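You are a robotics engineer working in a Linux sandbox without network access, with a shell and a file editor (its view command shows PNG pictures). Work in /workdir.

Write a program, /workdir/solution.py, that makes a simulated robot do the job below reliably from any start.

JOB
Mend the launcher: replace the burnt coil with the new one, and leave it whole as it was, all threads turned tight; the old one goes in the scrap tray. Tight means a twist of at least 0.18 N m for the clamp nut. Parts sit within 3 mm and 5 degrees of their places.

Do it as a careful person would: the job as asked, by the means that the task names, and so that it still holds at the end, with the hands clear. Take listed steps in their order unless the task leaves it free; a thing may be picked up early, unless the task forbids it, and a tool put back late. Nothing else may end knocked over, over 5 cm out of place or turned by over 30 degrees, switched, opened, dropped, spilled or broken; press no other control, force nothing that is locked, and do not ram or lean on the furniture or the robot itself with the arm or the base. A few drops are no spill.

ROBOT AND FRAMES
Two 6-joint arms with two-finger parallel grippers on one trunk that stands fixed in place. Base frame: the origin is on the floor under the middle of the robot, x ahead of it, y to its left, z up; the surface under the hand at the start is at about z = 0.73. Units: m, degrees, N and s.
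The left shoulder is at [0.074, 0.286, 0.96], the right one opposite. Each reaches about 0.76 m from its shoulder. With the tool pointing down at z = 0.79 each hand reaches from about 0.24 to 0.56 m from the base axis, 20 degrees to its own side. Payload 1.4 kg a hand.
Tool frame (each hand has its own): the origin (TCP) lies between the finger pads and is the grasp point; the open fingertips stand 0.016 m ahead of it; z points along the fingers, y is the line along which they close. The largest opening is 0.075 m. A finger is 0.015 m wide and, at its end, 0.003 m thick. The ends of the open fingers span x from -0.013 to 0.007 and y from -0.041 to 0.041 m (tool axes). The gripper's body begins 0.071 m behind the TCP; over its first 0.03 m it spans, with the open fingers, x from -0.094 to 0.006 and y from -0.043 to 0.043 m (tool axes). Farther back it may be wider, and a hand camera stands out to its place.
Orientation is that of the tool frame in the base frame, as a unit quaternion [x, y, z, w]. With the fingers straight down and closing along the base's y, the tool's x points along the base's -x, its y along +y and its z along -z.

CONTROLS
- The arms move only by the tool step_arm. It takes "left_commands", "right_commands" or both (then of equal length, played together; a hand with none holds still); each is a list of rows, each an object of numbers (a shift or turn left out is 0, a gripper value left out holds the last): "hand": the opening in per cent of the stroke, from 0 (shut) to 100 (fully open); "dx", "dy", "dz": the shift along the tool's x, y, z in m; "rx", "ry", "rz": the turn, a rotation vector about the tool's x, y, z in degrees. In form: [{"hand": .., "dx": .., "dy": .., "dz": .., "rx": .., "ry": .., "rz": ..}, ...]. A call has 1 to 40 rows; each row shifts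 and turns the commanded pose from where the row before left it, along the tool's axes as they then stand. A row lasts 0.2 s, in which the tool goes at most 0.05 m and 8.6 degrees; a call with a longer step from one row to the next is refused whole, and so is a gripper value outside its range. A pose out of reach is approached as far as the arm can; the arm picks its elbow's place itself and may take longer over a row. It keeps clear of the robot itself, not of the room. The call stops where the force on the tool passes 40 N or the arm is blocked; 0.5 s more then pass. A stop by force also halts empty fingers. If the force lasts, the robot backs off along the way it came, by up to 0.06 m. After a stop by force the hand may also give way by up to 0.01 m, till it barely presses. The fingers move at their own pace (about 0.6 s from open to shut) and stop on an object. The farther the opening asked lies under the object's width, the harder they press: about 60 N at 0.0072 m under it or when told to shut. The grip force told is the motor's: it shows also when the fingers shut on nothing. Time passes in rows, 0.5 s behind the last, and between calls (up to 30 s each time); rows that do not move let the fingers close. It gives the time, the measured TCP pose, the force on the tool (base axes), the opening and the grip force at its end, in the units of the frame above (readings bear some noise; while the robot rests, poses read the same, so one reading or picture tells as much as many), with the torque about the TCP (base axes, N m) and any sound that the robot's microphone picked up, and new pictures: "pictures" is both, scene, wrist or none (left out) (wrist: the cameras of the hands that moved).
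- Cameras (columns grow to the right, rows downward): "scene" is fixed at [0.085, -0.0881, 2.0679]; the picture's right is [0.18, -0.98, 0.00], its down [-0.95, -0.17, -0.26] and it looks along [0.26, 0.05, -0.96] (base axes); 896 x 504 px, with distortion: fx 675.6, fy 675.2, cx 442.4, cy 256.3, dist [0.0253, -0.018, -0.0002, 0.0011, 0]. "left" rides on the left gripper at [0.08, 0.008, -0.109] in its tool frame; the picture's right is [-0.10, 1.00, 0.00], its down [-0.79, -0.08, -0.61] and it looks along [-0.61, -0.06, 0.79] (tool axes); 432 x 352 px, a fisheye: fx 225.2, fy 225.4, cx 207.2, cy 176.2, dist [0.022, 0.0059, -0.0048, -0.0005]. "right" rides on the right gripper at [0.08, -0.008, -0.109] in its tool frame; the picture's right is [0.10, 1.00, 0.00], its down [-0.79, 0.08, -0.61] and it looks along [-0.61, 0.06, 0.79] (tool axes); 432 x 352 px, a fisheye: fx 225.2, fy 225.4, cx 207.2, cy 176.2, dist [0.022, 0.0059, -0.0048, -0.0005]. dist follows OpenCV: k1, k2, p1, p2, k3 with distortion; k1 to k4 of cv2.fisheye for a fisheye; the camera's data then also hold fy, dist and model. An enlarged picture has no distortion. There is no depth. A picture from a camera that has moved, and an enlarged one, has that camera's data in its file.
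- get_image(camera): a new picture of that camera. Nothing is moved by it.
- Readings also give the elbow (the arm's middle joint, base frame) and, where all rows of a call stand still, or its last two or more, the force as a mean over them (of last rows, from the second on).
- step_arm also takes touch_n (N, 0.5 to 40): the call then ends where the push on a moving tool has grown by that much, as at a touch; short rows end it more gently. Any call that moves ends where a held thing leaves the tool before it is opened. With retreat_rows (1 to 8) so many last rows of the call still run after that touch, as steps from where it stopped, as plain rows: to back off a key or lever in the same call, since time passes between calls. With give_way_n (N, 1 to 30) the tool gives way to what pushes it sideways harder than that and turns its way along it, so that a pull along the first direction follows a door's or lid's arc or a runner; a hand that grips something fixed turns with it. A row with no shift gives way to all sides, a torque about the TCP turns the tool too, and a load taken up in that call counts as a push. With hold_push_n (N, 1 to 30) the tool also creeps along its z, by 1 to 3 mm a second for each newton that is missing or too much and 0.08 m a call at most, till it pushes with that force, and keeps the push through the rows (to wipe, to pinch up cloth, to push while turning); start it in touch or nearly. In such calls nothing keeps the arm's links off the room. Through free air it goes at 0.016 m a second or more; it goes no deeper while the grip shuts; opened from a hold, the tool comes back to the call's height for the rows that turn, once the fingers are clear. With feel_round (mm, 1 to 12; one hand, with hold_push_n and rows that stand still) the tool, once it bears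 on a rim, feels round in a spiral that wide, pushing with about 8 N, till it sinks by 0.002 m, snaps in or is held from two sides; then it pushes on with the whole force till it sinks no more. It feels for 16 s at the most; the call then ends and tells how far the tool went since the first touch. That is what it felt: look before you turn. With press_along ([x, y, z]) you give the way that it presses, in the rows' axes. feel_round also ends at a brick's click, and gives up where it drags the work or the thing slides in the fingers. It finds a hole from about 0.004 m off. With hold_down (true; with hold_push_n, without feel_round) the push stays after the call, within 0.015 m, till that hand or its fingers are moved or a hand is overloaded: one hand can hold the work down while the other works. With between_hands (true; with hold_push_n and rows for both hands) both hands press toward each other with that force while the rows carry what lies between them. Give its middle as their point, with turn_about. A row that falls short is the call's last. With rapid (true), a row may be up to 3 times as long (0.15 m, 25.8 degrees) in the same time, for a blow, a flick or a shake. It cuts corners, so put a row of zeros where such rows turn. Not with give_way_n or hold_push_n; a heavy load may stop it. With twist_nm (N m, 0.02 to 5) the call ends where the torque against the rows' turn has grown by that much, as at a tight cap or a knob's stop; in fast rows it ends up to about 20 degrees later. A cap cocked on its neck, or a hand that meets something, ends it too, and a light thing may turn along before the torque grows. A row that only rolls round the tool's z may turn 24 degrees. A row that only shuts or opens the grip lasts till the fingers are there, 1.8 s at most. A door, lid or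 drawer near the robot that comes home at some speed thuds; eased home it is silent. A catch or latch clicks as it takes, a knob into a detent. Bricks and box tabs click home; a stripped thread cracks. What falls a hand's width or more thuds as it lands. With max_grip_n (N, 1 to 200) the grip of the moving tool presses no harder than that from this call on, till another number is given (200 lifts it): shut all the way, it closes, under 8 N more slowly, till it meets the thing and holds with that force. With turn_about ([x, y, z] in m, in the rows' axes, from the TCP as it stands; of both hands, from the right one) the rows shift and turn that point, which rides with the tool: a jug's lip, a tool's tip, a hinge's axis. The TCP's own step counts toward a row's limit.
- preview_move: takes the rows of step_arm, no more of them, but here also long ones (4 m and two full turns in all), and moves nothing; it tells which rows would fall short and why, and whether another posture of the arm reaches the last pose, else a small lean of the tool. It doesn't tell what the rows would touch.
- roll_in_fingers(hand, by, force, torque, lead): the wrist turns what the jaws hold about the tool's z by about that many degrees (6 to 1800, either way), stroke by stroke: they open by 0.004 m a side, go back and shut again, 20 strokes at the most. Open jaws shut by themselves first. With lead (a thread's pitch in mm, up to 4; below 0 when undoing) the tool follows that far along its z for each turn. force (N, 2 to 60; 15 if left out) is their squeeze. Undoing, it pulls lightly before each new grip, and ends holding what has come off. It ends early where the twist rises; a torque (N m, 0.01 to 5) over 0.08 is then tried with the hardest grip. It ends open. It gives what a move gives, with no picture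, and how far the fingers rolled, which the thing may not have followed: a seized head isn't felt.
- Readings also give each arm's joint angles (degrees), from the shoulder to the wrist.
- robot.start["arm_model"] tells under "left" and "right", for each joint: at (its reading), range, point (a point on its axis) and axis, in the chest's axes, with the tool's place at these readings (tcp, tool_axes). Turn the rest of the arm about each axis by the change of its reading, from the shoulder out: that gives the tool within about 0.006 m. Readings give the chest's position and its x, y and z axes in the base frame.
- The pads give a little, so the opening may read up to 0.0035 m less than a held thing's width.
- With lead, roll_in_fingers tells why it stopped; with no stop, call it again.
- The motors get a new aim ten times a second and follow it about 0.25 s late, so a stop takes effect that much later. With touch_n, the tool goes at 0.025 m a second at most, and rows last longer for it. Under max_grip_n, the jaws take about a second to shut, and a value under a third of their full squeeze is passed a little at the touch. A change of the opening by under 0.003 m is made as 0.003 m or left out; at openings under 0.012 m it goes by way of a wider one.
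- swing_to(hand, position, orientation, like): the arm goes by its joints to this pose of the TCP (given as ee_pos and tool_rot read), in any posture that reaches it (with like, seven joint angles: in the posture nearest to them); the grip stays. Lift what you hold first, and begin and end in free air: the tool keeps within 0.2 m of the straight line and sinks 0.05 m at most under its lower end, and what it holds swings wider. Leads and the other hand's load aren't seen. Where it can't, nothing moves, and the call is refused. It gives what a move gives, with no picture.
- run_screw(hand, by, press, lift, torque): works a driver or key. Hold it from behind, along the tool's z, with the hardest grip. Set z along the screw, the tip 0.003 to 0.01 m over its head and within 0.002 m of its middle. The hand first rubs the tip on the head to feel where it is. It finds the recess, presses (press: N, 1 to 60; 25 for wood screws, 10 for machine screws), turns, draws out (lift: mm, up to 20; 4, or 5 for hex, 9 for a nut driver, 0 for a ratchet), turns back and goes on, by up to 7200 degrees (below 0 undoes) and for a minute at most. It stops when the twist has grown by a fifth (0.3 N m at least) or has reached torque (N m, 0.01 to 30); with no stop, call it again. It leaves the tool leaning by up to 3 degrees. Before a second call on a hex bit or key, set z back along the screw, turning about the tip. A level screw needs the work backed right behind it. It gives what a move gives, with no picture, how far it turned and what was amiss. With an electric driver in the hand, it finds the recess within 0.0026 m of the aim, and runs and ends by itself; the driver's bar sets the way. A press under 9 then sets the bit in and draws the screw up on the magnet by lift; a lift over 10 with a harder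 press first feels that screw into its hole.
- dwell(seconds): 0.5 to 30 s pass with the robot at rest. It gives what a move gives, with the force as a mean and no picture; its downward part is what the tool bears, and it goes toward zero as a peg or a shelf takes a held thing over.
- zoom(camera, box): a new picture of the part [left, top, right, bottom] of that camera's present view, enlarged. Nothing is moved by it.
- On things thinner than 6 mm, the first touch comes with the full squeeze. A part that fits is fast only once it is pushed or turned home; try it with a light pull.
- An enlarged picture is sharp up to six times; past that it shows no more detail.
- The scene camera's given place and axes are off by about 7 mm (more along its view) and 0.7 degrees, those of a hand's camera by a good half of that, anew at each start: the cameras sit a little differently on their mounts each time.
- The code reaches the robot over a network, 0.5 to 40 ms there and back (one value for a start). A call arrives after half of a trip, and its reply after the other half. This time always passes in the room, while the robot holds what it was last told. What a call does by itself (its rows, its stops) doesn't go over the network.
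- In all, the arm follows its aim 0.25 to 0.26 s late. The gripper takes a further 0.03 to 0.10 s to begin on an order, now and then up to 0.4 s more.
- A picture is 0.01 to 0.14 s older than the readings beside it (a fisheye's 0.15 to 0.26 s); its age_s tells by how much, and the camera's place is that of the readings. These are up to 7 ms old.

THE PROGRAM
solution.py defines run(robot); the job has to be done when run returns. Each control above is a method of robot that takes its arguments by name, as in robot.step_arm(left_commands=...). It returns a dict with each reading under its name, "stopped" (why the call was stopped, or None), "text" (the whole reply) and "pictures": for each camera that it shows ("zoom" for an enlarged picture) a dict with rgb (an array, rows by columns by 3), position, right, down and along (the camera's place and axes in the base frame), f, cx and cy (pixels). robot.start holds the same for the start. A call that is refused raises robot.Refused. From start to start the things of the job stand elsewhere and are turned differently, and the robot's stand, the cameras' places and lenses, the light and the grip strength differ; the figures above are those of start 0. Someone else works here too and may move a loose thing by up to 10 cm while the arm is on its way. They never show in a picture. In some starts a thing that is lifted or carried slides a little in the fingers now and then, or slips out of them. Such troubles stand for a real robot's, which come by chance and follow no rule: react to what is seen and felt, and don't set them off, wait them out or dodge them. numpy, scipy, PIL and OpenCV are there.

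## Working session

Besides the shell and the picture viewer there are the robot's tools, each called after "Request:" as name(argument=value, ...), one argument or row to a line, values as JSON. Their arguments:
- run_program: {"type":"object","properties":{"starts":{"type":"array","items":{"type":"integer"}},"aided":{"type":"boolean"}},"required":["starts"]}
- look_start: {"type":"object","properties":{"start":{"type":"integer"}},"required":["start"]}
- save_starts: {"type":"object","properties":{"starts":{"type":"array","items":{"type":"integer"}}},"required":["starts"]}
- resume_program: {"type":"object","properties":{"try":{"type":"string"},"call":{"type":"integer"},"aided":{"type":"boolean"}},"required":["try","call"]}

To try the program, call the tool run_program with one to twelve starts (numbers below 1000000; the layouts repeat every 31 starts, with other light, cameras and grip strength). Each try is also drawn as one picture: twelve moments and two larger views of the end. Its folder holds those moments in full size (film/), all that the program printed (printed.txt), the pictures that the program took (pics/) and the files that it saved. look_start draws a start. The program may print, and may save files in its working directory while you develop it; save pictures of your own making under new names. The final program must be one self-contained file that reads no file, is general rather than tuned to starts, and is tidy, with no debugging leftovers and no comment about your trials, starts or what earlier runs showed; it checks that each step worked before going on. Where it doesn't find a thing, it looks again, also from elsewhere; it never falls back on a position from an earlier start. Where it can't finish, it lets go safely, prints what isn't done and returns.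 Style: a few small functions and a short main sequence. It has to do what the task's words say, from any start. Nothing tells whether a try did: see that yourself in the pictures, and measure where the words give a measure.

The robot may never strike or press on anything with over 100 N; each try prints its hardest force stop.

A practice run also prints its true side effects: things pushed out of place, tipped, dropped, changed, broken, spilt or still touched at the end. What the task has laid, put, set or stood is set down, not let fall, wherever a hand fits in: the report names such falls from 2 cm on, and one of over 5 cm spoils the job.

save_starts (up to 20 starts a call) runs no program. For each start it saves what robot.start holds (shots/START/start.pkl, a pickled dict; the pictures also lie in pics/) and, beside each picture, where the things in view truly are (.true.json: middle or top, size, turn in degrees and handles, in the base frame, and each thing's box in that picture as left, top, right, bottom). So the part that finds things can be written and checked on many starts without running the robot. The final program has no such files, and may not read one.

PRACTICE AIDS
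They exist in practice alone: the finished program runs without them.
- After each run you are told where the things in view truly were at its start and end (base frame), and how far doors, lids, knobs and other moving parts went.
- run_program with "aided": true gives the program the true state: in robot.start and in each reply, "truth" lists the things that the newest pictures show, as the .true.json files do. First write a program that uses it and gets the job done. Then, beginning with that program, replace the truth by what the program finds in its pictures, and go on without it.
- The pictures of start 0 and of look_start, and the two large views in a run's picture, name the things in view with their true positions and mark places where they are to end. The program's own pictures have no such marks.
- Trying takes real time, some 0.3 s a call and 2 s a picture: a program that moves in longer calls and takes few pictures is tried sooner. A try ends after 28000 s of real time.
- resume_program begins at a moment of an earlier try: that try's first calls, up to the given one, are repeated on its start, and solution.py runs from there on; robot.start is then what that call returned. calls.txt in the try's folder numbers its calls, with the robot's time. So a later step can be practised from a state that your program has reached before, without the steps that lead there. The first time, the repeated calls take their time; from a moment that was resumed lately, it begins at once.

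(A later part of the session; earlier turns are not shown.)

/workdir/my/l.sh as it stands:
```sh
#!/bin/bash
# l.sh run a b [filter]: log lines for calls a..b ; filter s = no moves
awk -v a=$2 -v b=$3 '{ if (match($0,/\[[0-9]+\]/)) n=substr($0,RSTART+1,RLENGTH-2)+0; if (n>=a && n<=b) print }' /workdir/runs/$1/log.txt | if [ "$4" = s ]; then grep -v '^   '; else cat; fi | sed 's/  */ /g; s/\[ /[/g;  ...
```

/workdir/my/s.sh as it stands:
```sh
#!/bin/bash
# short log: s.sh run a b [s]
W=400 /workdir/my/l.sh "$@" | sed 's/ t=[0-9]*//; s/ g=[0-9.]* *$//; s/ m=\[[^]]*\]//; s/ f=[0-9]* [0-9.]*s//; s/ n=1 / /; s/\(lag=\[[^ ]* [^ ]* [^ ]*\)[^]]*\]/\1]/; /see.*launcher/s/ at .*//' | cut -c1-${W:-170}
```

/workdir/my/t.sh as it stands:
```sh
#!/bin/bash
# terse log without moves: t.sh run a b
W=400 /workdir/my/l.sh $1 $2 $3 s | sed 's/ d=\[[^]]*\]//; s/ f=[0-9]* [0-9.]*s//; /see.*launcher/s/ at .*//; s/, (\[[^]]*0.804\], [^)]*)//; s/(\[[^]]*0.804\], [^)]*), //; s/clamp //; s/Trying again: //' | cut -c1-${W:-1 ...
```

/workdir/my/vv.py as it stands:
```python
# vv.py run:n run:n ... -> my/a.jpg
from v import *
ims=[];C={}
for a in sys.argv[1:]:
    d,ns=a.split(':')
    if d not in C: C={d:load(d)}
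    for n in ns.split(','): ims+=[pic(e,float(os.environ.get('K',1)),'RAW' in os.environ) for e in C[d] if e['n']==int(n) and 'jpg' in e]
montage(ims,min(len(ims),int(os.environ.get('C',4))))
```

```bash
cd /workdir; W=230 my/s.sh 030_start159 885 1030 | grep -v sync | sed 's/, (\[0.3[^)]*)//; s/(\[0.3[^)]*), //'
```

```text
 [885] r p=[389.4 -213.6 28.3] h=0 lag=[-0.7 -0.2 -1.2] f=[0. 0. -3.3] w=45.1
 [886] r p=[389.2 -213.3 29.7] h=0 lag=[-0.9 0.1 -1.8] f=[0.1 -0.3 -2.4] w=45.1
 [887] r p=[389.8 -213.2 32.1] h=0 lag=[-0.3 0.2 -1.4] f=[0.5 -0.3 -2.2] w=45.1
 [888] r p=[390. -214. 35.7] h=0 lag=[-0.1 -0.5 -0.8] f=[0.3 -0.2 -2.] w=45.1
 [889] r p=[390.1 -212.9 38.5] h=0 lag=[0.1 0.5 -1.] f=[1.4 0.5 -1.9] w=45.1
 [890] r p=[389.7 -213. 40.9] h=0 lag=[-0.3 0.4 -1.6] f=[-0.1 -0.3 -2.1] w=45.1
 [891] r n=0 p=[389.7 -213. 40.9] h=0 lag=[-0.3 0.4 -1.6] f=[0.8 0.6 -1.5] w=45.1
bring[891] [462.6 -31.9 69.9] h=-0 tilt=0.0
 [892] r n=20 p=[459.5 -32.2 126.5] h=0 lag=[0.2 -0. -0.] f=[-2.5 -1.7 -0.6] w=45.1
 see[895] clamp bridge 0.88 g=5 d=[-0.2 -0.1 0.2 -0.1 0.8 0.] at [462.6 -32. 115.5] h=0 tilt=1.0 [([0.39, -0.2, 0.745], -89.0, 0)]
 see[896] launcher 0.94 g=1 d=[-0.1 0.7 -0.4 0. -0.1 0.1]
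 [897] r p=[458.6 -32.1 123.] h=0 lag=[-0.7 -0.1 0.9] f=[0.7 0.6 -0.2] w=45.1
 [898] r p=[458.8 -32.2 119.9] h=-0 lag=[-1. -0.3 0.2] f=[-3.8 -3.3 0.6] w=45.1
 [899] r p=[458.8 -32. 118.4] h=-0 lag=[-1.2 -0.2 1.2] f=[0.2 1.4 0.4] w=45.1
 [900] r p=[459.5 -31.6 116.5] h=-0 lag=[-0.7 0.2 1.7] f=[-0.1 -0.1 1.5] w=45.1
 [901] r p=[459.5 -31.6 113.8] h=-0 lag=[-0.6 0.4 1.5] f=[-0.2 -0.5 0.4] w=45.1
 [902] r p=[459.2 -32.1 111.1] h=-0 lag=[-0.8 0. 1.4] f=[-0.1 0.3 1.3] w=45.1
 [903] r p=[459.7 -32.9 108.5] h=-0 lag=[-0.3 -0.8 1.3] f=[-1.6 -1.9 1.] w=45.1
 [904] r p=[459.4 -33.1 105.8] h=-0 lag=[-0.3 -1.5 1.] f=[0.2 0.9 0.1] w=45.1
 see[906] clamp bridge 0.87 g=5 d=[0. -0. -0.1 0.1 -0.2 -0.] at [462.8 -33.1 94.8] h=-0 tilt=0.3 [([0.39, -0.2, 0.745], -89.0, 0)]
 see[907] launcher 0.94 g=1 d=[0.6 -0.7 0.3 0. -0.1 -0.1]
 [908] r p=[459. -31.2 103.9] h=0 lag=[-0.4 -0.7 0.8] f=[-2.7 -2.4 -0.7] w=45.1
 [909] r p=[458.7 -31.6 103.] h=0 lag=[-0.8 -0.7 1.5] f=[0.1 -0.4 1.1] w=45.1
 [910] r p=[459.4 -32. 101.1] h=-0 lag=[-0.3 -1. 1.1] f=[-0.5 -0.1 0.8] w=45.1
 [911] r p=[459.3 -31.4 99.1] h=-0 lag=[-0.3 -0.4 0.6] f=[-2.7 -2.6 -0.9] w=45.1
 [912] r p=[458.5 -31.3 98.4] h=-0 lag=[-1. -0.2 1.5] f=[0.3 0.1 1.3] w=45.1
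 [913] r p=[458.4 -33. 95.1] h=-0 lag=[-1.5 -1.5 -0.5] f=[0.6 1.8 0.2] w=45.1
 [914] r p=[458.6 -32.5 94.8] h=-0 lag=[-1.3 -1. 0.7] f=[-1.2 -1.4 1.3] w=45.1
 [915] r p=[458.8 -32.2 94.2] h=-0 lag=[-1.1 -0.7 1.6] f=[0.3 0.4 0.9] w=45.1
 [916] r p=[459.1 -32. 92.7] h=-0 lag=[-0.8 -0.5 1.6] f=[0.2 0. 0.4] w=45.1
 [917] r p=[459.4 -31.9 91.4] h=-0 lag=[-0.5 -0.4 1.7] f=[-0.1 0.8 1.2] w=45.1
 [918] r p=[459.4 -31.9 90.2] h=-0 lag=[-0.5 -0.4 2.] f=[0.2 0.4 1.1] w=45.1
 [919] r p=[459.5 -31.6 88.2] h=-0 lag=[-0.4 -0.1 1.5] f=[-0.5 0. -0.6] w=45.1
 [920] r p=[459.9 -31.6 86.8] h=-0 lag=[0. -0.1 1.6] f=[-0.7 0.2 1.] w=45.1
 [921] r p=[460. -31.4 85.1] h=-0 lag=[0.1 0.1 1.4] f=[-0.4 0.7 0.7] w=45.1
 [922] r p=[459.2 -32.3 83.6] h=-0 lag=[-0.8 -0.8 1.4] f=[1. 0.2 0.2] w=45.1
 [923] r p=[459.7 -32. 82.4] h=-0 lag=[-0.3 -0.5 1.7] f=[-0.2 0.1 1.2] w=45.1
 [924] r p=[459.6 -31.8 81.2] h=-0 lag=[-0.4 -0.3 2.] f=[-0.9 0. 1.2] w=45.1
 [925] r p=[459.5 -31.8 80.9] h=-0 lag=[-0.5 -0.3 3.2] f=[-0.8 -1.2 3.5] w=45.1
 [926] r p=[459.4 -32. 80.5] h=-0 lag=[-0.6 -0.5 4.3] f=[0.1 -0.3 6.9] w=45.1
 see[928] clamp bridge 0.84 g=5 d=[-0. 0.1 0.1 0.1 0.2 0.1] at [462.8 -31.9 69.5] h=-0 tilt=0.2 [([0.46, -0.02, 0.802], -90.0, 1)]
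 see[929] launcher 0.96 g=1 d=[-0.1 -0.5 -0.9 -0.1 0. 0.1]
release[929] [462.6 -31.9 69.9] h=-0 tilt=0.0
 [930] r p=[459.6 -31.4 81.2] h=-0 lag=[-0.5 -0.3 3.4] f=[-1.5 -0.4 5.5] w=45.1
 [931] r p=[459.7 -31.4 81.4] h=-0 lag=[-0.4 -0.3 2.6] f=[-2.1 -1.2 3.5] w=45.1
 [932] r p=[460.4 -31.9 81.4] h=-0 lag=[0.3 -0.8 1.5] f=[-2.9 -1.9 1.5] w=45.1
 [933] r p=[460.4 -31.7 81.7] h=-0 lag=[0.3 -0.6 0.8] f=[-1.9 -1.4 2.2] w=45.1
 [934] r p=[460.5 -31.4 82.2] h=-0 lag=[0.4 -0.3 0.3] f=[-1.9 -1.4 0.] w=45.1
 [935] r n=0 p=[460.5 -31.1 82.5] h=-0 lag=[0.4 -0. 0.7] f=[-2.5 -2.4 0.] w=58.1
 [936] r n=4 p=[461.6 -30.6 105.3] h=-0 lag=[1.1 0.6 -2.2] f=[-0.5 -0.2 -1.6] w=58.1
 see[938] clamp bridge 0.88 g=1 d=[1. 0.5 0.7 0.1 0.8 -0.2] at [463.6 -31.4 70.6] h=-0 tilt=0.8 [([0.46, -0.02, 0.802], -90.0, 0)]
persist[938] screw_on clamp nut
 [939] r n=20 p=[281.2 -119.8 257.9] h=-0 lag=[2.7 0.2 -1.] f=[1.5 0.6 0.9] w=58.1
 see[942] launcher 0.94 g=1 d=[-1.4 0.7 0.4 0.1 0.2 0.2]
 see[943] clamp nut 0.00 g=27 d=[0. 0. 0. 0. 0. 0.] at [342. 0. 8.9] h=-0 tilt=0.0 [([0.209, -0.123, 0.741], -113.0, 0)]
 see[944] clamp nut 0.23 g=1 d=[10.6 -5.3 -5.9 1.3 1.8 -0.] at [519.2 -37.4 66.] h=-0 tilt=2.2 [([0.209, -0.123, 0.741], -113.0, 0)]
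 wide[945] f=169
 see[946] clamp nut 0.19 g=26 d=[5.1 4.6 -10.3 0. 1.5 -0.] at [436.9 16.4 4.9] h=-0 tilt=1.5 [([0.209, -0.123, 0.741], -113.0, 0)]
 see[947] clamp nut 0.17 g=26 d=[9.8 -11. 15.1 -0.4 84.5 0.4] at [444.5 -91. 30.3] h=0 tilt=84.5 [([0.209, -0.123, 0.741], -113.0, 0)]
 see[948] clamp nut 0.33 g=26 d=[-1.2 -10.8 18.8 -84.9 58.7 83.7] at [406.8 -32.9 34.] h=111 tilt=90.8 [([0.209, -0.123, 0.741], -113.0, 0)]
 see[949] clamp nut 0.19 g=100 d=[-2. -11.5 13.5 -70.5 -37.9 -10.3] at [429.7 0.3 28.7] h=-132 tilt=145.2 [([0.209, -0.123, 0.741], -113.0, 0)]
 see[950] clamp nut 0.44 g=100 d=[-9.7 0.6 13.3 53.6 -94.7 43.2] at [424.9 -79.4 28.6] h=119 tilt=123.5 [([0.209, -0.123, 0.741], -113.0, 0)]
 see[951] clamp nut 0.22 g=100 d=[-1.1 -10.4 12.4 -74.4 37. -139.6] at [406.9 -32.5 27.7] h=-74 tilt=89.2 [([0.209, -0.123, 0.741], -113.0, 0)]
 [952] r n=13 p=[369. -60. 258.3] h=-0 lag=[0.6 0. -0.6] f=[-2.9 -2.1 -1.9] w=58.1
 see[955] launcher 0.95 g=1 d=[0.7 -0.9 -0.1 -0.1 -0. -0.2]
 see[956] clamp nut 0.00 g=27 d=[0. 0. 0. 0. 0. 0.] at [342. 0. 8.9] h=-0 tilt=0.0 [([0.209, -0.123, 0.741], -113.0, 0)]
 see[957] clamp nut 0.17 g=1 d=[13.5 -5.6 8.7 -0.8 -3.2 -0.] at [522.1 -37.7 80.6] h=-0 tilt=3.2 [([0.209, -0.123, 0.741], -113.0, 0)]
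 wide[958] f=169
 see[959] clamp nut 0.22 g=26 d=[1.8 -13.6 9.1 135.4 1.6 -117.] at [434.5 -0.5 24.3] h=-179 tilt=98.4 [([0.209, -0.123, 0.741], -113.0, 0)]
 see[960] clamp nut 0.19 g=26 d=[-1.1 -0.7 4.6 4.1 -3.5 -0.] at [406.3 -19.6 19.9] h=0 tilt=5.4 [([0.209, -0.123, 0.741], -113.0, 0)]
 see[961] clamp nut 0.30 g=26 d=[3.4 0.9 -13.8 131. 0.2 -123.2] at [439.7 -78.5 1.4] h=-180 tilt=93.5 [([0.209, -0.123, 0.741], -113.0, 0)]
 see[962] clamp nut 0.29 g=100 d=[6.3 -12.6 -8.2 -31.7 161.5 -37.3] at [438.9 0.5 7.] h=-125 tilt=77.6 [([0.209, -0.123, 0.741], -113.0, 0)]
 see[963] clamp nut 0.17 g=100 d=[0.5 -0.5 0.6 0.2 0.6 0.4] at [407.8 -19.5 15.8] h=-34 tilt=34.6 [([0.209, -0.123, 0.741], -113.0, 0)]
 see[964] clamp nut 0.16 g=100 d=[3.3 0.9 -12.1 22. 88.3 -18.3] at [439.6 -78.5 3.1] h=-165 tilt=89.4 [([0.209, -0.123, 0.741], -113.0, 0)]
 [965] r n=11 p=[459. -140.7 236.9] h=-0 lag=[0.6 -0.6 1.9] f=[-0.3 -0.1 0.1] w=58.1
 see[967] launcher 0.95 g=1 d=[1.8 -1.3 1.1 -0.1 0.1 -0.2]
 see[968] clamp nut 0.14 g=1 d=[-4. -4.6 -11.8 1.8 -0.7 0.] at [504.6 -36.7 60.1] h=-0 tilt=2.0 [([0.209, -0.123, 0.741], -113.0, 0)]
 wide[969] f=169
 see[970] clamp nut 0.30 g=26 d=[0.5 -12.4 3.1 130.4 7.7 -118.] at [437.9 14.7 18.3] h=-174 tilt=95.7 [([0.209, -0.123, 0.741], -113.0, 0)]
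 see[971] clamp nut 0.23 g=26 d=[1.7 2.5 2.7 -123.9 14.3 117.1] at [441.2 51.6 18.] h=167 tilt=93.2 [([0.209, -0.123, 0.741], -113.0, 0)]
 see[972] clamp nut 0.23 g=26 d=[0.8 12.9 4.7 81.3 62. -79.9] at [432.3 -36.1 20.] h=-105 tilt=91.0 [([0.209, -0.123, 0.741], -113.0, 0)]
 see[973] clamp nut 0.31 g=26 d=[1.1 -7.7 -4.2 128.9 5.3 -121.9] at [439.2 -84.6 11.1] h=-176 tilt=93.2 [([0.209, -0.123, 0.741], -113.0, 0)]
 see[974] clamp nut 0.34 g=100 d=[-0.3 -25.4 17.8 33. -62.9 -8.9] at [437. 1.7 33.] h=-17 tilt=106.9 [([0.209, -0.123, 0.741], -113.0, 0)]
 see[975] clamp nut 0.23 g=100 d=[2.8 14.7 -3.6 71.3 -45.4 -9.8] at [442.2 63.8 11.6] h=-114 tilt=104.1 [([0.209, -0.123, 0.741], -113.0, 0)]
 see[976] clamp nut 0.53 g=100 d=[3.4 12. -8. -31.8 115.6 -126.4] at [435. -37. 7.2] h=0 tilt=101.6 [([0.209, -0.123, 0.741], -113.0, 0)]
 see[977] clamp nut 0.29 g=100 d=[1. 16.5 -5.8 -50.9 -87.3 -98.3] at [439.1 -60.4 9.4] h=-159 tilt=105.2 [([0.209, -0.123, 0.741], -113.0, 0)]
 [978] r n=25 p=[259.5 -421.3 258.4] h=-0 lag=[1. -1.3 -0.5] f=[1.6 -0.1 1.8] w=58.1
 [980] l n=15 p=[277.6 118.9 259.7] h=-0 lag=[-0.8 -1.1 0.8] f=[-1.2 1.7 -0.4] w=12.9
 see[983] launcher 0.92 g=1 d=[1.5 1.2 -0.1 -0.1 -0. 0.2]
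 see[984] clamp nut 0.06 g=27 d=[14.1 16.7 38.3 -26. 89.1 25.3] at [356.1 16.7 47.3] h=33 tilt=91.8 [([0.209, -0.123, 0.741], -113.0, 0)]
 see[985] clamp nut 0.17 g=1 d=[0.7 2.8 1. 0.8 -0.9 0.] at [509.3 -29.3 72.9] h=-0 tilt=1.2 [([0.209, -0.123, 0.741], -113.0, 0)]
 wide[986] f=169
 see[987] clamp nut 0.25 g=26 d=[1.7 1.7 -8.2 -118.1 21. 115.3] at [269.1 39.8 4.7] h=160 tilt=91.5 [([0.209, -0.123, 0.741], -113.0, 0)]
 see[988] clamp nut 0.85 g=26 d=[0.1 6.2 2. 0.1 0.4 -0.] at [210.6 -131.9 10.9] h=-0 tilt=0.4 [([0.209, -0.123, 0.741], -113.0, 0)]
start_thread[988] clamp nut
 see[989] clamp nut 0.88 g=27 d=[-0. -0.3 -0.3 0. -0. -0.] at [210.6 -132.2 10.6] h=-0 tilt=0.4 [([0.209, -0.123, 0.741], -113.0, 0)]
plan[989] clamp nut 
 -> left hold 40 [342. 0. 8.9] h=40 tilt=0.0 26.4s
approach[989] clamp nut 
 [990] l n=27 p=[216.8 -130.2 66.7] h=15 lag=[0.6 0.7 0.8] f=[0.3 0.8 1.7] w=12.9
 [992] l n=0 p=[217.2 -130.8 66.3] h=15 lag=[1. 0.1 0.4] f=[-2.9 3.3 0.7] w=40.0
 see[994] clamp nut 0.82 g=27 d=[3.3 -6.3 4.3 -8.2 -0.3 0.1] at [213.8 -138.5 14.9] h=0 tilt=8.1 [([0.209, -0.123, 0.741], -113.0, 0)]
PRINT [994] Trying again: the clamp nut can no longer be gripped as planned.
back_off[994]
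 [995] l n=3 p=[217.2 -130.8 66.3] h=15 lag=[1. 0.1 0.4] f=[-1.5 2.7 1.4] w=40.0
 [996] l n=4 p=[217.5 -130.3 89.6] h=15 lag=[0.2 0.7 -1.7] f=[-0.3 -0.4 -1.4] w=52.9
 see[998] clamp nut 0.80 g=27 d=[1.6 0.4 1.7 3.1 -2.1 0.1] at [215.4 -138.1 16.6] h=-0 tilt=5.4 [([0.209, -0.123, 0.741], -113.0, 0)]
start_thread[998] clamp nut
 see[999] clamp nut 0.79 g=27 d=[-0.1 -0.2 -0.1 -1.5 0.4 -0.1] at [215.3 -138.3 16.5] h=-0 tilt=6.8 [([0.209, -0.123, 0.741], -113.0, 0)]
plan[999] clamp nut 
 -> right hold 40 [339. 0. 14.] h=-40 tilt=90.0 29.5s
 [1000] l n=38 p=[257.7 422.1 258.8] h=-0 lag=[-0.7 2.1 -0.1] f=[-3.1 -0.6 -1.4] w=52.9
approach[1001] clamp nut 
 [1002] r n=25 p=[216.3 -143.8 72.7] h=-75 lag=[-0.4 -1.2 0.1] f=[-0.8 0. 0.8] w=58.1
 [1004] r n=0 p=[216.9 -142.4 72.4] h=-75 lag=[0.2 0.1 -0.2] f=[-0.7 0.5 0.2] w=41.8
 see[1006] clamp nut 0.83 g=27 d=[-3.9 5.9 -7.9 4.8 -1.4 0.1] at [211.4 -132.4 8.7] h=-0 tilt=3.4 [([0.209, -0.123, 0.741], -113.0, 0)]
 [1007] r n=15 p=[216.8 -128.2 38.8] h=14 lag=[0.5 1.5 -0.5] f=[-0.5 0.2 -0.8] w=38.9
 see[1009] clamp nut 0.88 g=27 d=[-3.5 -0.2 2.4 -2.3 2.6 -0.1] at [207.9 -132.6 11.] h=-0 tilt=4.1 [([0.209, -0.123, 0.741], -113.0, 0)]
 [1010] r p=[214.8 -128.5 36.2] h=21 lag=[0.1 1.1 -0.5] f=[-1.4 -2.3 1.7] w=38.9
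 [1011] r p=[213.6 -129.2 34.6] h=24 lag=[-0.1 0.5 1.7] f=[-2.3 -2.9 2.1] w=38.9
 [1012] r p=[210.8 -131.5 36.] h=27 lag=[-2. -1.7 7.8] f=[-3.1 -3.3 2.9] w=38.9 g=0.1 the right forearm leant on something, up to 10 N
 [1013] r p=[211.7 -128.7 31.1] h=29 lag=[-2.2 -0.6 6.7] f=[-2. -2. 2.5] w=38.9 g=0.0 the right forearm leant on something, up to 10 N
 [1014] r p=[212.9 -128.4 27.8] h=29 lag=[-1.4 -0.1 7.4] f=[-2.3 -2.8 6.5] w=38.9 g=0.2 the right forearm leant on something, up to 8 N
PRINT [1014] Trying again: the fingers met something on their way to the clamp nut.
back_off[1014]
 [1015] r n=3 p=[213. -128.4 27.9] h=29 lag=[-1.3 -0.1 7.5] f=[-1.7 -2.6 6.5] w=38.9 g=0.0 the right forearm leant on something, up to 7 N
 [1016] r n=5 p=[213. -126.8 51.7] h=30 lag=[0.7 0.1 -1.2] f=[2.1 1.1 -1.9] w=51.8 g=0.0 the right forearm leant on something, up to 5 N
 see[1018] clamp nut 0.76 g=27 d=[-0.4 -0.1 1.5 -2.4 -0.2 -0.] at [207.5 -132.7 12.5] h=-0 tilt=6.5 [([0.209, -0.123, 0.741], -113.0, 0)]
start_thread[1018] clamp nut
 see[1019] clamp nut 0.79 g=27 d=[0.1 0.6 -0.6 3.9 -0.9 0.2] at [207.6 -132.1 11.9] h=0 tilt=2.9 [([0.209, -0.123, 0.741], -113.0, 0)]
plan[1019] clamp nut 
 -> left hold 40 [342. 0. 8.9] h=40 tilt=0.0 28.2s
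 [1020] r n=25 p=[258.7 -420.6 258.6] h=-0 lag=[0.2 -0.7 -0.3] f=[-0.6 0.1 -1.1] w=51.8
approach[1021] clamp nut 
 [1022] l n=37 p=[213.2 -127.3 68.2] h=15 lag=[0.8 0.7 1.] f=[0.3 0.7 0.6] w=52.9
 [1024] l n=0 p=[213.5 -127.4 67.2] h=15 lag=[1.1 0.6 -0.] f=[-2.7 3.6 0.4] w=40.0
 see[1026] clamp nut 0.81 g=27 d=[7.5 -6.3 3.4 -4.6 -2.1 0.] at [215.1 -138.4 15.3] h=-0 tilt=8.0 [([0.209, -0.123, 0.741], -113.0, 0)]
 [1027] l n=3 p=[219.4 -133.2 46.1] h=15 lag=[0. -0.2 0.6] f=[0.5 -0.8 1.3] w=40.0
 see[1029] clamp nut 0.78 g=27 d=[2.3 0.4 0.3 0.4 -0.8 0.1] at [217.4 -138. 15.5] h=-0 tilt=8.0 [([0.209, -0.123, 0.741], -113.0, 0)]
 [1030] l p=[221.3 -134. 42.5] h=15 lag=[0.2 -0.9 0.9] f=[-3.3 3.3 1.5] w=40.0
```

```bash
cd /workdir; W=140 my/t.sh 030_start159 1030 1573 | sed 's/ \[(\[.*//' | grep -v "see.*launcher 0.[89]" | head -120
```

```text
grasp[1036] nut 
bring[1047] [342. 0. 8.9] h=40 tilt=0.0
 see[1051] nut 0.79 g=5 at [340.4 -0.9 38.5] h=55 tilt=5.5
 wide[1052] f=169
release[1068] [342. 0. 8.9] h=40 tilt=0.0
 see[1075] nut 0.83 g=27 at [342.2 -2.3 9.5] h=-0 tilt=5.7
plan[1075] nut 
 -> right hold 2 [508.6 -32.1 77.9] h=-0 tilt=0.0 0.3s
approach[1077] nut 
 see[1082] nut 0.92 g=27 at [336.7 4.5 9.8] h=0 tilt=0.2
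 see[1085] nut 0.94 g=27 at [337.7 4.4 9.4] h=0 tilt=0.1
grasp[1091] nut 
bring[1102] [508.6 -32.1 77.9] h=-0 tilt=0.0
 see[1106] nut 0.94 g=5 at [507.8 -31.2 112.6] h=-15 tilt=0.3
 see[1118] nut 0.94 g=5 at [508.6 -32.4 89.3] h=-15 tilt=0.1
 see[1132] nut 0.94 g=5 at [509.1 -31.1 76.9] h=-15 tilt=0.1
reach_for_nut[1135] nut
 see[1137] launcher 0.77 g=1
 see[1145] launcher 0.77 g=1
approach[1145] nut 
 see[1151] nut 0.90 g=1 at [509.4 -31.6 77.] h=-0 tilt=0.0
 see[1155] nut 0.91 g=1 at [509.5 -31.5 77.2] h=-0 tilt=0.2
 -> spanner right hold 4 -34 71
raised[1164] nut
 see[1166] launcher 0.76 g=1
 see[1167] nut 0.87 g=1 at [508.2 -32.7 77.8] h=-0 tilt=0.3
 -> raised 5.93
raised[1179] nut
 see[1181] launcher 0.76 g=1
 see[1182] nut 0.83 g=1 at [508.2 -32.7 76.8] h=-0 tilt=0.3
 -> raised 5.00
raised[1194] nut
 see[1196] launcher 0.77 g=1
 see[1197] nut 0.90 g=1 at [508.5 -32.2 76.] h=-0 tilt=0.2
 -> raised 4.12
raised[1209] nut
 see[1212] nut 0.94 g=1 at [508.8 -31.5 74.7] h=-0 tilt=0.3
 -> raised 2.88
raised[1224] nut
 see[1226] launcher 0.78 g=1
 see[1227] nut 0.90 g=1 at [508.5 -32.1 74.1] h=-0 tilt=0.2
 -> raised 2.21
raised[1239] nut
 see[1241] launcher 0.78 g=1
 see[1242] nut 0.91 g=1 at [508.3 -32.5 73.4] h=-0 tilt=0.3
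 -> raised 1.53
raised[1272] nut
 see[1274] launcher 0.78 g=1
 see[1275] nut 0.82 g=1 at [508.1 -33.2 72.7] h=-0 tilt=0.3
 -> raised 0.84
raised[1307] nut
 see[1309] launcher 0.78 g=1
 see[1310] nut 0.83 g=1 at [508.2 -33.1 72.] h=-0 tilt=0.3
 -> raised 0.17
persist[1311] screw_on nut
 see[1316] nut 0.91 g=27 at [341.3 -61.4 9.7] h=0 tilt=0.2
start_thread[1316] nut
 see[1317] nut 0.89 g=27 at [341.5 -61.4 9.1] h=-0 tilt=0.2
plan[1317] nut 
 -> right hold 0 [416.6 -31.8 77.9] h=-0 tilt=0.0 0.1s
approach[1317] nut 
 see[1322] nut 0.92 g=27 at [341.3 -60.7 8.7] h=0 tilt=0.6
 see[1325] nut 0.94 g=27 at [341.5 -60.4 8.8] h=0 tilt=0.5
grasp[1331] nut 
bring[1342] [416.6 -31.8 77.9] h=-0 tilt=0.0
 see[1346] nut 0.78 g=5 at [417.7 -31.6 111.4] h=-1 tilt=0.3
 see[1357] nut 0.95 g=5 at [417.1 -31.8 90.4] h=-0 tilt=0.2
 see[1370] nut 0.88 g=5 at [416.7 -32. 77.1] h=-0 tilt=0.2
reach_for_nut[1373] nut
 see[1383] launcher 0.79 g=1
approach[1383] nut 
 see[1389] nut 0.96 g=1 at [416.6 -31.5 77.8] h=-0 tilt=0.2
 see[1393] nut 0.89 g=1 at [416.7 -31.6 77.5] h=-0 tilt=0.0
 -> spanner right hold 0 -63 102
raised[1401] nut
 see[1403] launcher 0.72 g=1
 see[1404] nut 0.87 g=1 at [416.4 -31.2 77.5] h=-0 tilt=0.3
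 -> raised 5.62
raised[1413] nut
 see[1415] launcher 0.73 g=1
 see[1416] nut 0.86 g=1 at [416.3 -31.5 76.1] h=-0 tilt=0.2
 -> raised 4.28
raised[1426] nut
 see[1428] launcher 0.74 g=1
 see[1429] nut 0.84 g=1 at [416.2 -31.4 74.8] h=-0 tilt=0.3
 -> raised 2.94
raised[1440] nut
 see[1442] launcher 0.73 g=1
 see[1443] nut 0.89 g=1 at [416.3 -31.2 73.4] h=-0 tilt=0.2
 -> raised 1.54
raised[1471] nut
 see[1473] launcher 0.73 g=1
 see[1474] nut 0.86 g=1 at [416.3 -31.5 72.2] h=-0 tilt=0.2
 -> raised 0.33
raised[1484] nut
 see[1486] launcher 0.74 g=1
 see[1487] nut 0.92 g=1 at [416.4 -31.6 72.] h=-0 tilt=0.4
 -> raised 0.20
persist[1488] tighten nut
reach_for_nut[1488] nut
 see[1490] launcher 0.75 g=1
 see[1498] launcher 0.78 g=1
approach[1498] nut 
 see[1504] nut 0.96 g=1 at [416.8 -31.6 71.8] h=-0 tilt=0.2
 see[1508] nut 0.95 g=1 at [416.8 -31.5 71.7] h=-0 tilt=0.1
 -> spanner right hold 0 -63 102
raised[1516] nut
 see[1519] nut 0.88 g=1 at [416.7 -31.6 72.] h=-0 tilt=0.4
 -> raised 0.16
raised[1525] nut
 see[1528] nut 0.93 g=1 at [416.8 -31.1 71.7] h=-0 tilt=0.2
 -> raised -0.13
persist[1529] tighten nut
reach_for_nut[1529] nut
 see[1535] launcher 0.79 g=1
approach[1539] nut 
 see[1545] nut 0.82 g=1 at [509.2 -31.9 71.3] h=-0 tilt=0.1
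 see[1549] nut 0.92 g=1 at [509.5 -31.6 71.3] h=-0 tilt=0.1
 -> spanner right hold 2 -29 91
raised[1558] nut
```

View /workdir/runs/030_start159/film.png

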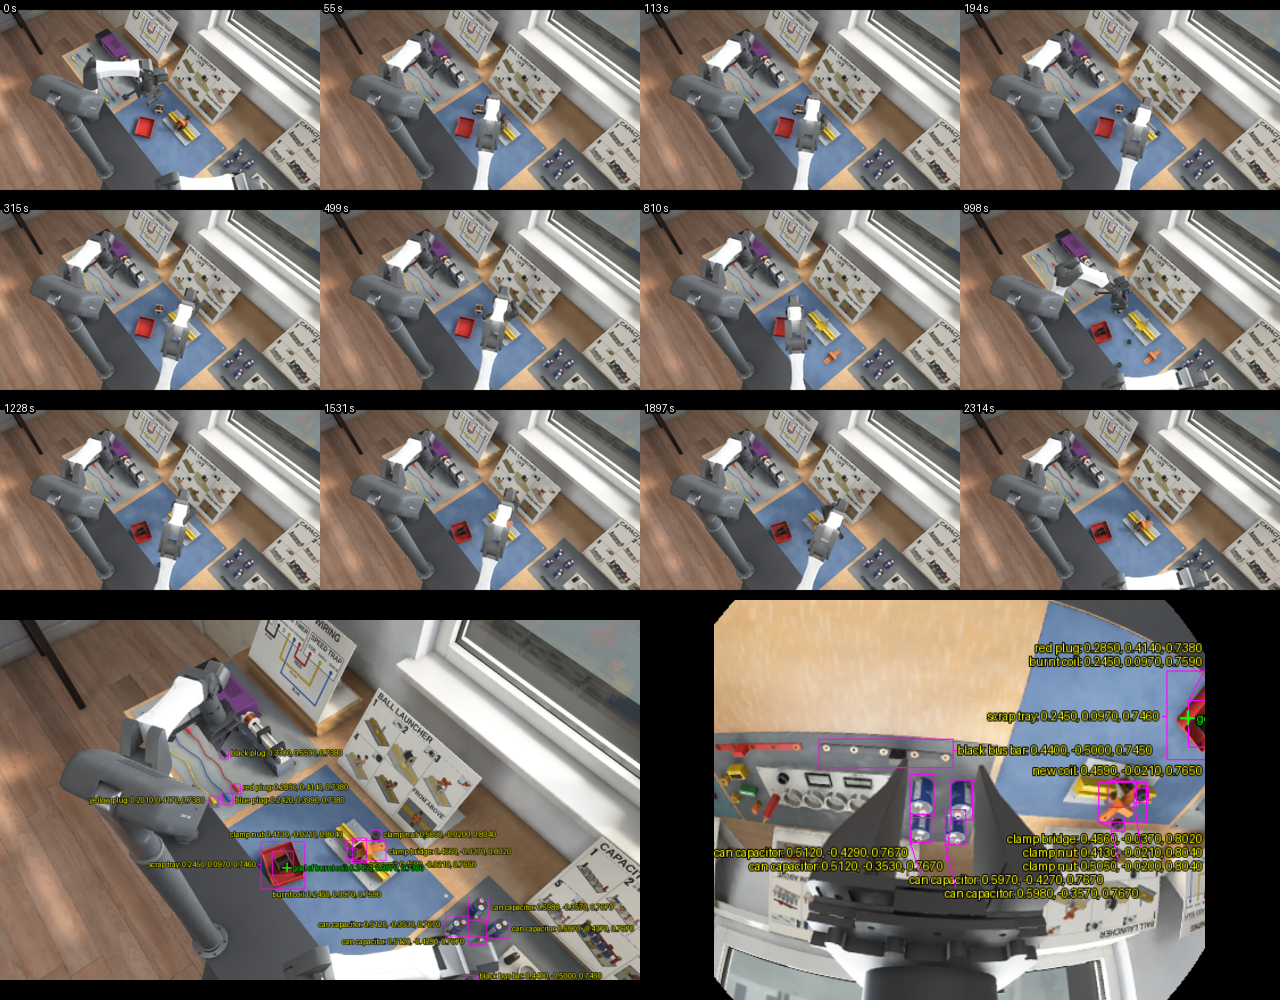

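```bash
cd /workdir; grep "see.*launcher" runs/030_start159/log.txt | awk '{n=substr($1,5)+0; if(n>925&&n<1160) printf "%d:%s ", n,$3}'; echo; cd my; RAW=1 C=4 K=0.8 N=12 PYTHONPATH=.:$PYTHONPATH python3 vv.py 030_start159:938,967,983,1107,1119,1132,1133,1137,1141,1145,1150,1151; cd ..; W=150 my/s.sh 030_start159 1126 1140 | sed 's/ \[(\[.*//'
```

```text
929:0.96 942:0.94 955:0.95 967:0.95 983:0.92 1107:0.81 1119:0.88 1133:0.90 1137:0.77 1141:0.83 1145:0.77 1150:0.85 1154:0.91 
 [1126] r p=[504.3 -33.2 91.7] h=15 lag=[-0.7 -0. 1.3] f=[-2.6 -1.9 -0.2] w=26.3
 [1127] r p=[505.5 -31.8 91.8] h=15 lag=[0.6 1.5 2.7] f=[0.1 0. 1.1] w=26.3
 [1128] r p=[505.6 -31.8 90.8] h=15 lag=[0.7 1.4 3.2] f=[-1.1 -0.9 3.4] w=26.3
 [1129] r p=[504.9 -32.2 88.8] h=15 lag=[-0.1 1. 2.8] f=[-2.1 -1.8 3.] w=26.3
 [1130] r p=[504.8 -32.3 88.6] h=15 lag=[-0.2 0.9 4.1] f=[-0.9 0.1 7.1] w=26.3
 see[1132] clamp nut 0.94 g=5 d=[0. -0. -0. -0.2 0.2 -0.] at [509.1 -31.1 76.9] h=-15 tilt=0.1
 see[1133] launcher 0.90 g=1 d=[-0.8 0.4 -0.2 0. 0.2 0.1]
 [1134] r n=8 p=[505.3 -29.1 88.8] h=-29 lag=[-0.4 0.3 3.] f=[-1. -1.2 2.1] w=26.3
 [1135] r n=4 p=[505.1 -29.4 111.7] h=-29 lag=[-0.3 -0.2 -2.] f=[-3.3 -2.6 -0.6] w=39.2
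reach_for_nut[1135] clamp nut
 see[1137] launcher 0.77 g=1 d=[0. 1. 0.8 0.1 0. 0.1]
 [1138] r n=6 p=[502.7 -29.3 112.1] h=-24 lag=[-1.8 -0.2 -1.4] f=[3.8 3.5 -0.5] w=39.2
 [1139] sync moved=[0. 0.1 -0.2] lag=[-1.8 -0.1 -1.6]
```

View /workdir/my/a.jpg

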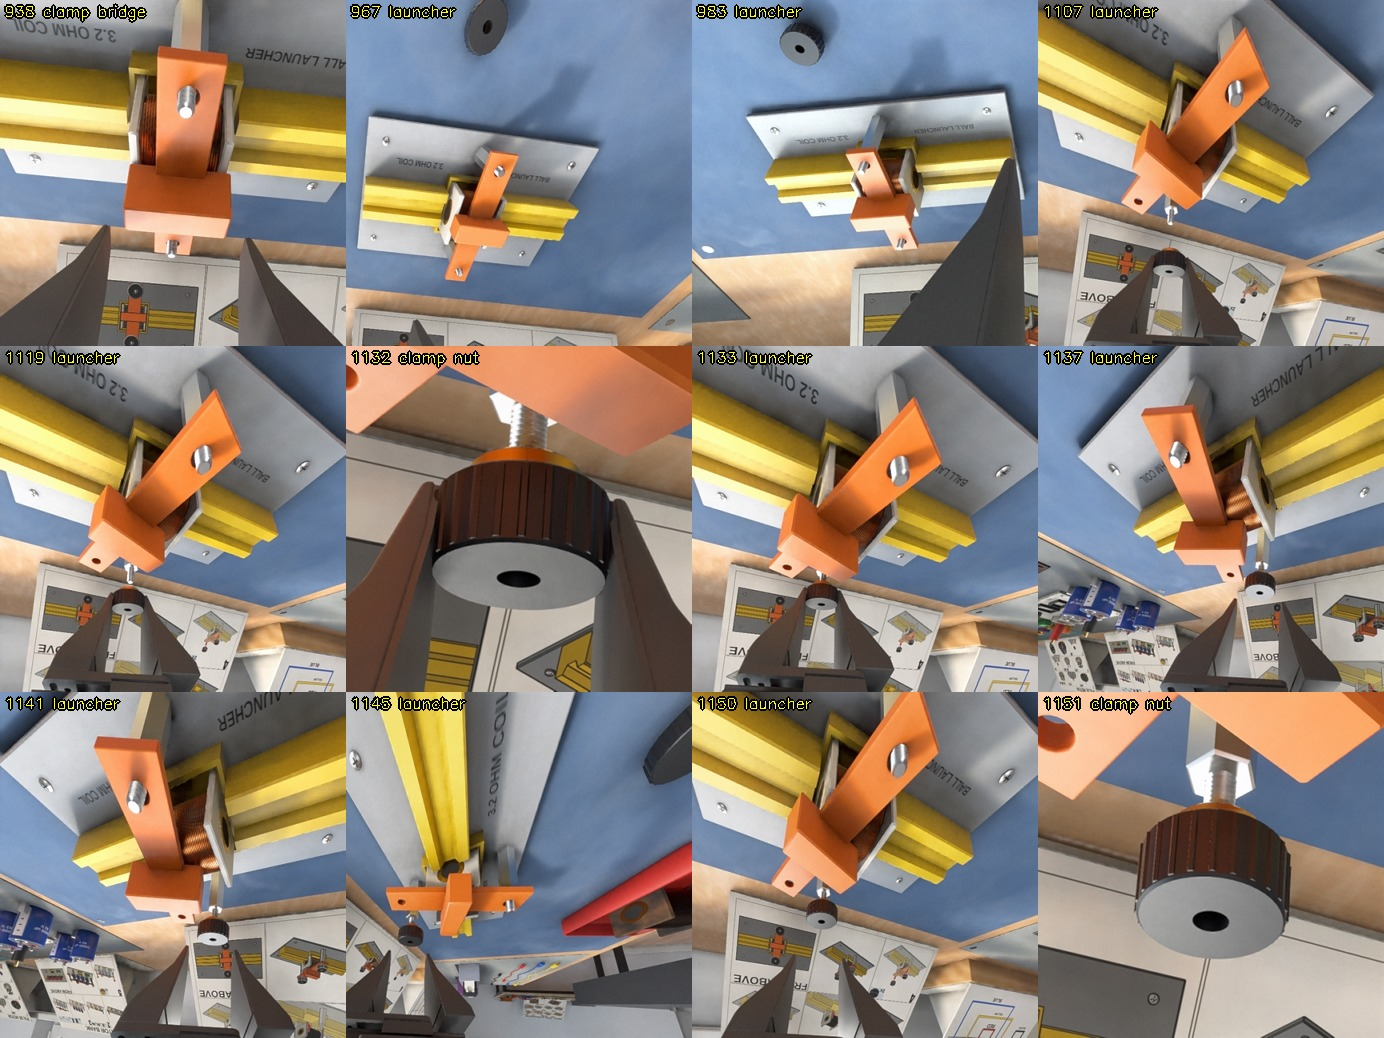

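```bash
cd /workdir; W=200 my/s.sh 030_start159 1030 1107 | sed 's/ \[(\[.*//' | grep " n=[1-9]\|leant\|SOUND\|thud" ; echo; grep -c "leant" runs/0{27,29,30}_start*/log.txt | grep -v ":0"; grep -h "^   \[" runs/0{27,29,30}_start*/log.txt | sed -n 's/.* g=[0-9.]* *//p' | sed 's/[0-9.]\+/N/g' | sort | uniq -c | sort -rn | head -20 | cut -c1-200; ls runs/030_start159/film
```

```text
 [1048] l n=20 p=[344. 3.7 50.8] h=70 lag=[0.3 -0.4 1.] f=[-0.3 0.9 1.2] w=27.0
 [1053] l n=3 p=[342.5 5.7 45.6] h=70 lag=[-0.6 0. -0.8] f=[1.7 -0.8 -1.3] w=27.0
 [1073] l n=4 p=[340. 6.2 44.8] h=70 lag=[0.6 0.6 -2.] f=[0.4 -0.9 -2.6] w=40.0
 [1076] l n=25 p=[259.1 420.4 257.9] h=0 lag=[0.6 0.4 -1.] f=[-0.4 -0.5 -1.1] w=40.0
 [1078] r n=31 p=[333.9 0.7 67.5] h=30 lag=[-1.1 1.3 1.4] f=[-0.5 -0.9 1.7] w=51.8
 [1083] r n=2 p=[332. 1.4 42.7] h=30 lag=[-0.4 -0.8 0.9] f=[0.5 -0.3 1.] w=40.0
 [1103] r n=19 p=[503.2 -32.3 124.2] h=15 lag=[-1.3 0.6 1.3] f=[-2.6 -1.3 0.4] w=26.3

runs/030_start159/log.txt:5
  23231 
      8 stopped in row N (right hand): the held thing left the tool; the commanded pose is now the measured one
      5 the right forearm leant on something, up to N N
00_0s.png
01_55s.png
02_113s.png
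03_194s.png
04_315s.png
05_499s.png
06_810s.png
07_998s.png
08_1228s.png
09_1531s.png
10_1897s.png
11_2314s.png
```

```bash
cd /workdir; W=170 my/s.sh 030_start159 1030 1103 | sed 's/ \[(\[.*//' | grep -v " r p=" | awk 'NR<12 || (NR>16 && NR%3==0)' | head -40; cd my; RAW=1 C=4 K=0.7 N=8 PYTHONPATH=.:$PYTHONPATH python3 vv.py 030_start159:986,994,1006,1018,1026,1052,1075,1082
```

```text
 [1030] l p=[221.3 -134. 42.5] h=15 lag=[0.2 -0.9 0.9] f=[-3.3 3.3 1.5] w=40.0
 [1031] l p=[220.8 -132.9 37.5] h=15 lag=[-0.6 0.3 -0.] f=[1.7 -1.5 -1.8] w=40.0
 [1032] l p=[222. -134.8 34.8] h=15 lag=[-0. -0.7 1.2] f=[-3.1 2.2 1.2] w=40.0
 [1033] l p=[221.5 -134.7 31.5] h=15 lag=[-0.6 -0.5 1.9] f=[-0.8 2.1 2.] w=40.0
 [1034] l p=[222. -134.8 27.6] h=15 lag=[-0.4 -0.2 1.9] f=[-2.3 2.5 0.9] w=40.0
 [1035] l p=[222.3 -135.5 26.8] h=15 lag=[-0.3 -0.5 2.7] f=[-0.8 0.7 3.1] w=40.0
 [1036] l p=[222. -135.8 26.6] h=15 lag=[-0.6 -0.8 3.5] f=[-2.8 2.6 2.4] w=40.0
grasp[1036] clamp nut 
 [1037] l n=0 p=[221.6 -135.7 26.1] h=15 lag=[-1. -0.7 3.] f=[-1.8 2.2 2.9] w=27.0
 [1038] l p=[221.8 -135.7 26.6] h=15 lag=[-0.8 -0.7 2.] f=[3.4 -3.3 0.6] w=27.0
 [1039] l p=[222. -135.3 26.5] h=15 lag=[-0.6 -0.3 0.4] f=[-2.9 1.3 0.5] w=27.0
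 [1046] l p=[222.4 -135.4 41.3] h=15 lag=[-0. -0.6 -0.9] f=[1.1 -1.4 -2.5] w=27.0
 [1048] l n=20 p=[344. 3.7 50.8] h=70 lag=[0.3 -0.4 1.] f=[-0.3 0.9 1.2] w=27.0
 wide[1052] f=169
 [1055] l p=[340.6 7.4 43.4] h=70 lag=[0. 0.8 0.8] f=[0.5 0.4 2.1] w=27.0
 [1058] l p=[340. 7.2 37.5] h=70 lag=[-0.1 1.2 0.8] f=[0.1 -0.3 1.4] w=27.0
 [1061] l p=[340.2 6.6 30.9] h=70 lag=[-0.8 0.9 0.3] f=[-1.4 1.1 0.7] w=27.0
 [1064] l p=[341. 6.4 25.7] h=70 lag=[-0.3 0.5 1.2] f=[-0.6 -0.5 1.1] w=27.0
 [1067] l p=[341.9 4.5 21.9] h=70 lag=[0.6 -1.8 3.3] f=[-0.3 1. 3.1] w=27.0
 [1069] l p=[342.1 4.1 21.8] h=70 lag=[0.9 -3. 4.4] f=[-0.7 -0.4 2.8] w=27.0
 [1072] l n=0 p=[341.2 4.9 21.9] h=70 lag=[0. -2.2 2.5] f=[1.1 -0.7 -0.4] w=40.0
plan[1075] clamp nut 
 [1077] sync moved=[-0.6 -0.1 0.3] lag=[0. 0.3 -0.7]
 [1079] sync moved=[0.1 -1. -1.1] lag=[-1. 0.3 0.3]
 [1083] r n=2 p=[332. 1.4 42.7] h=30 lag=[-0.4 -0.8 0.9] f=[0.5 -0.3 1.] w=40.0
 [1092] r n=0 p=[334.1 2.4 21.2] h=30 lag=[0.1 -0.2 0.1] f=[0. 1. 0.2] w=26.3
 [1103] r n=19 p=[503.2 -32.3 124.2] h=15 lag=[-1.3 0.6 1.3] f=[-2.6 -1.3 0.4] w=26.3
```

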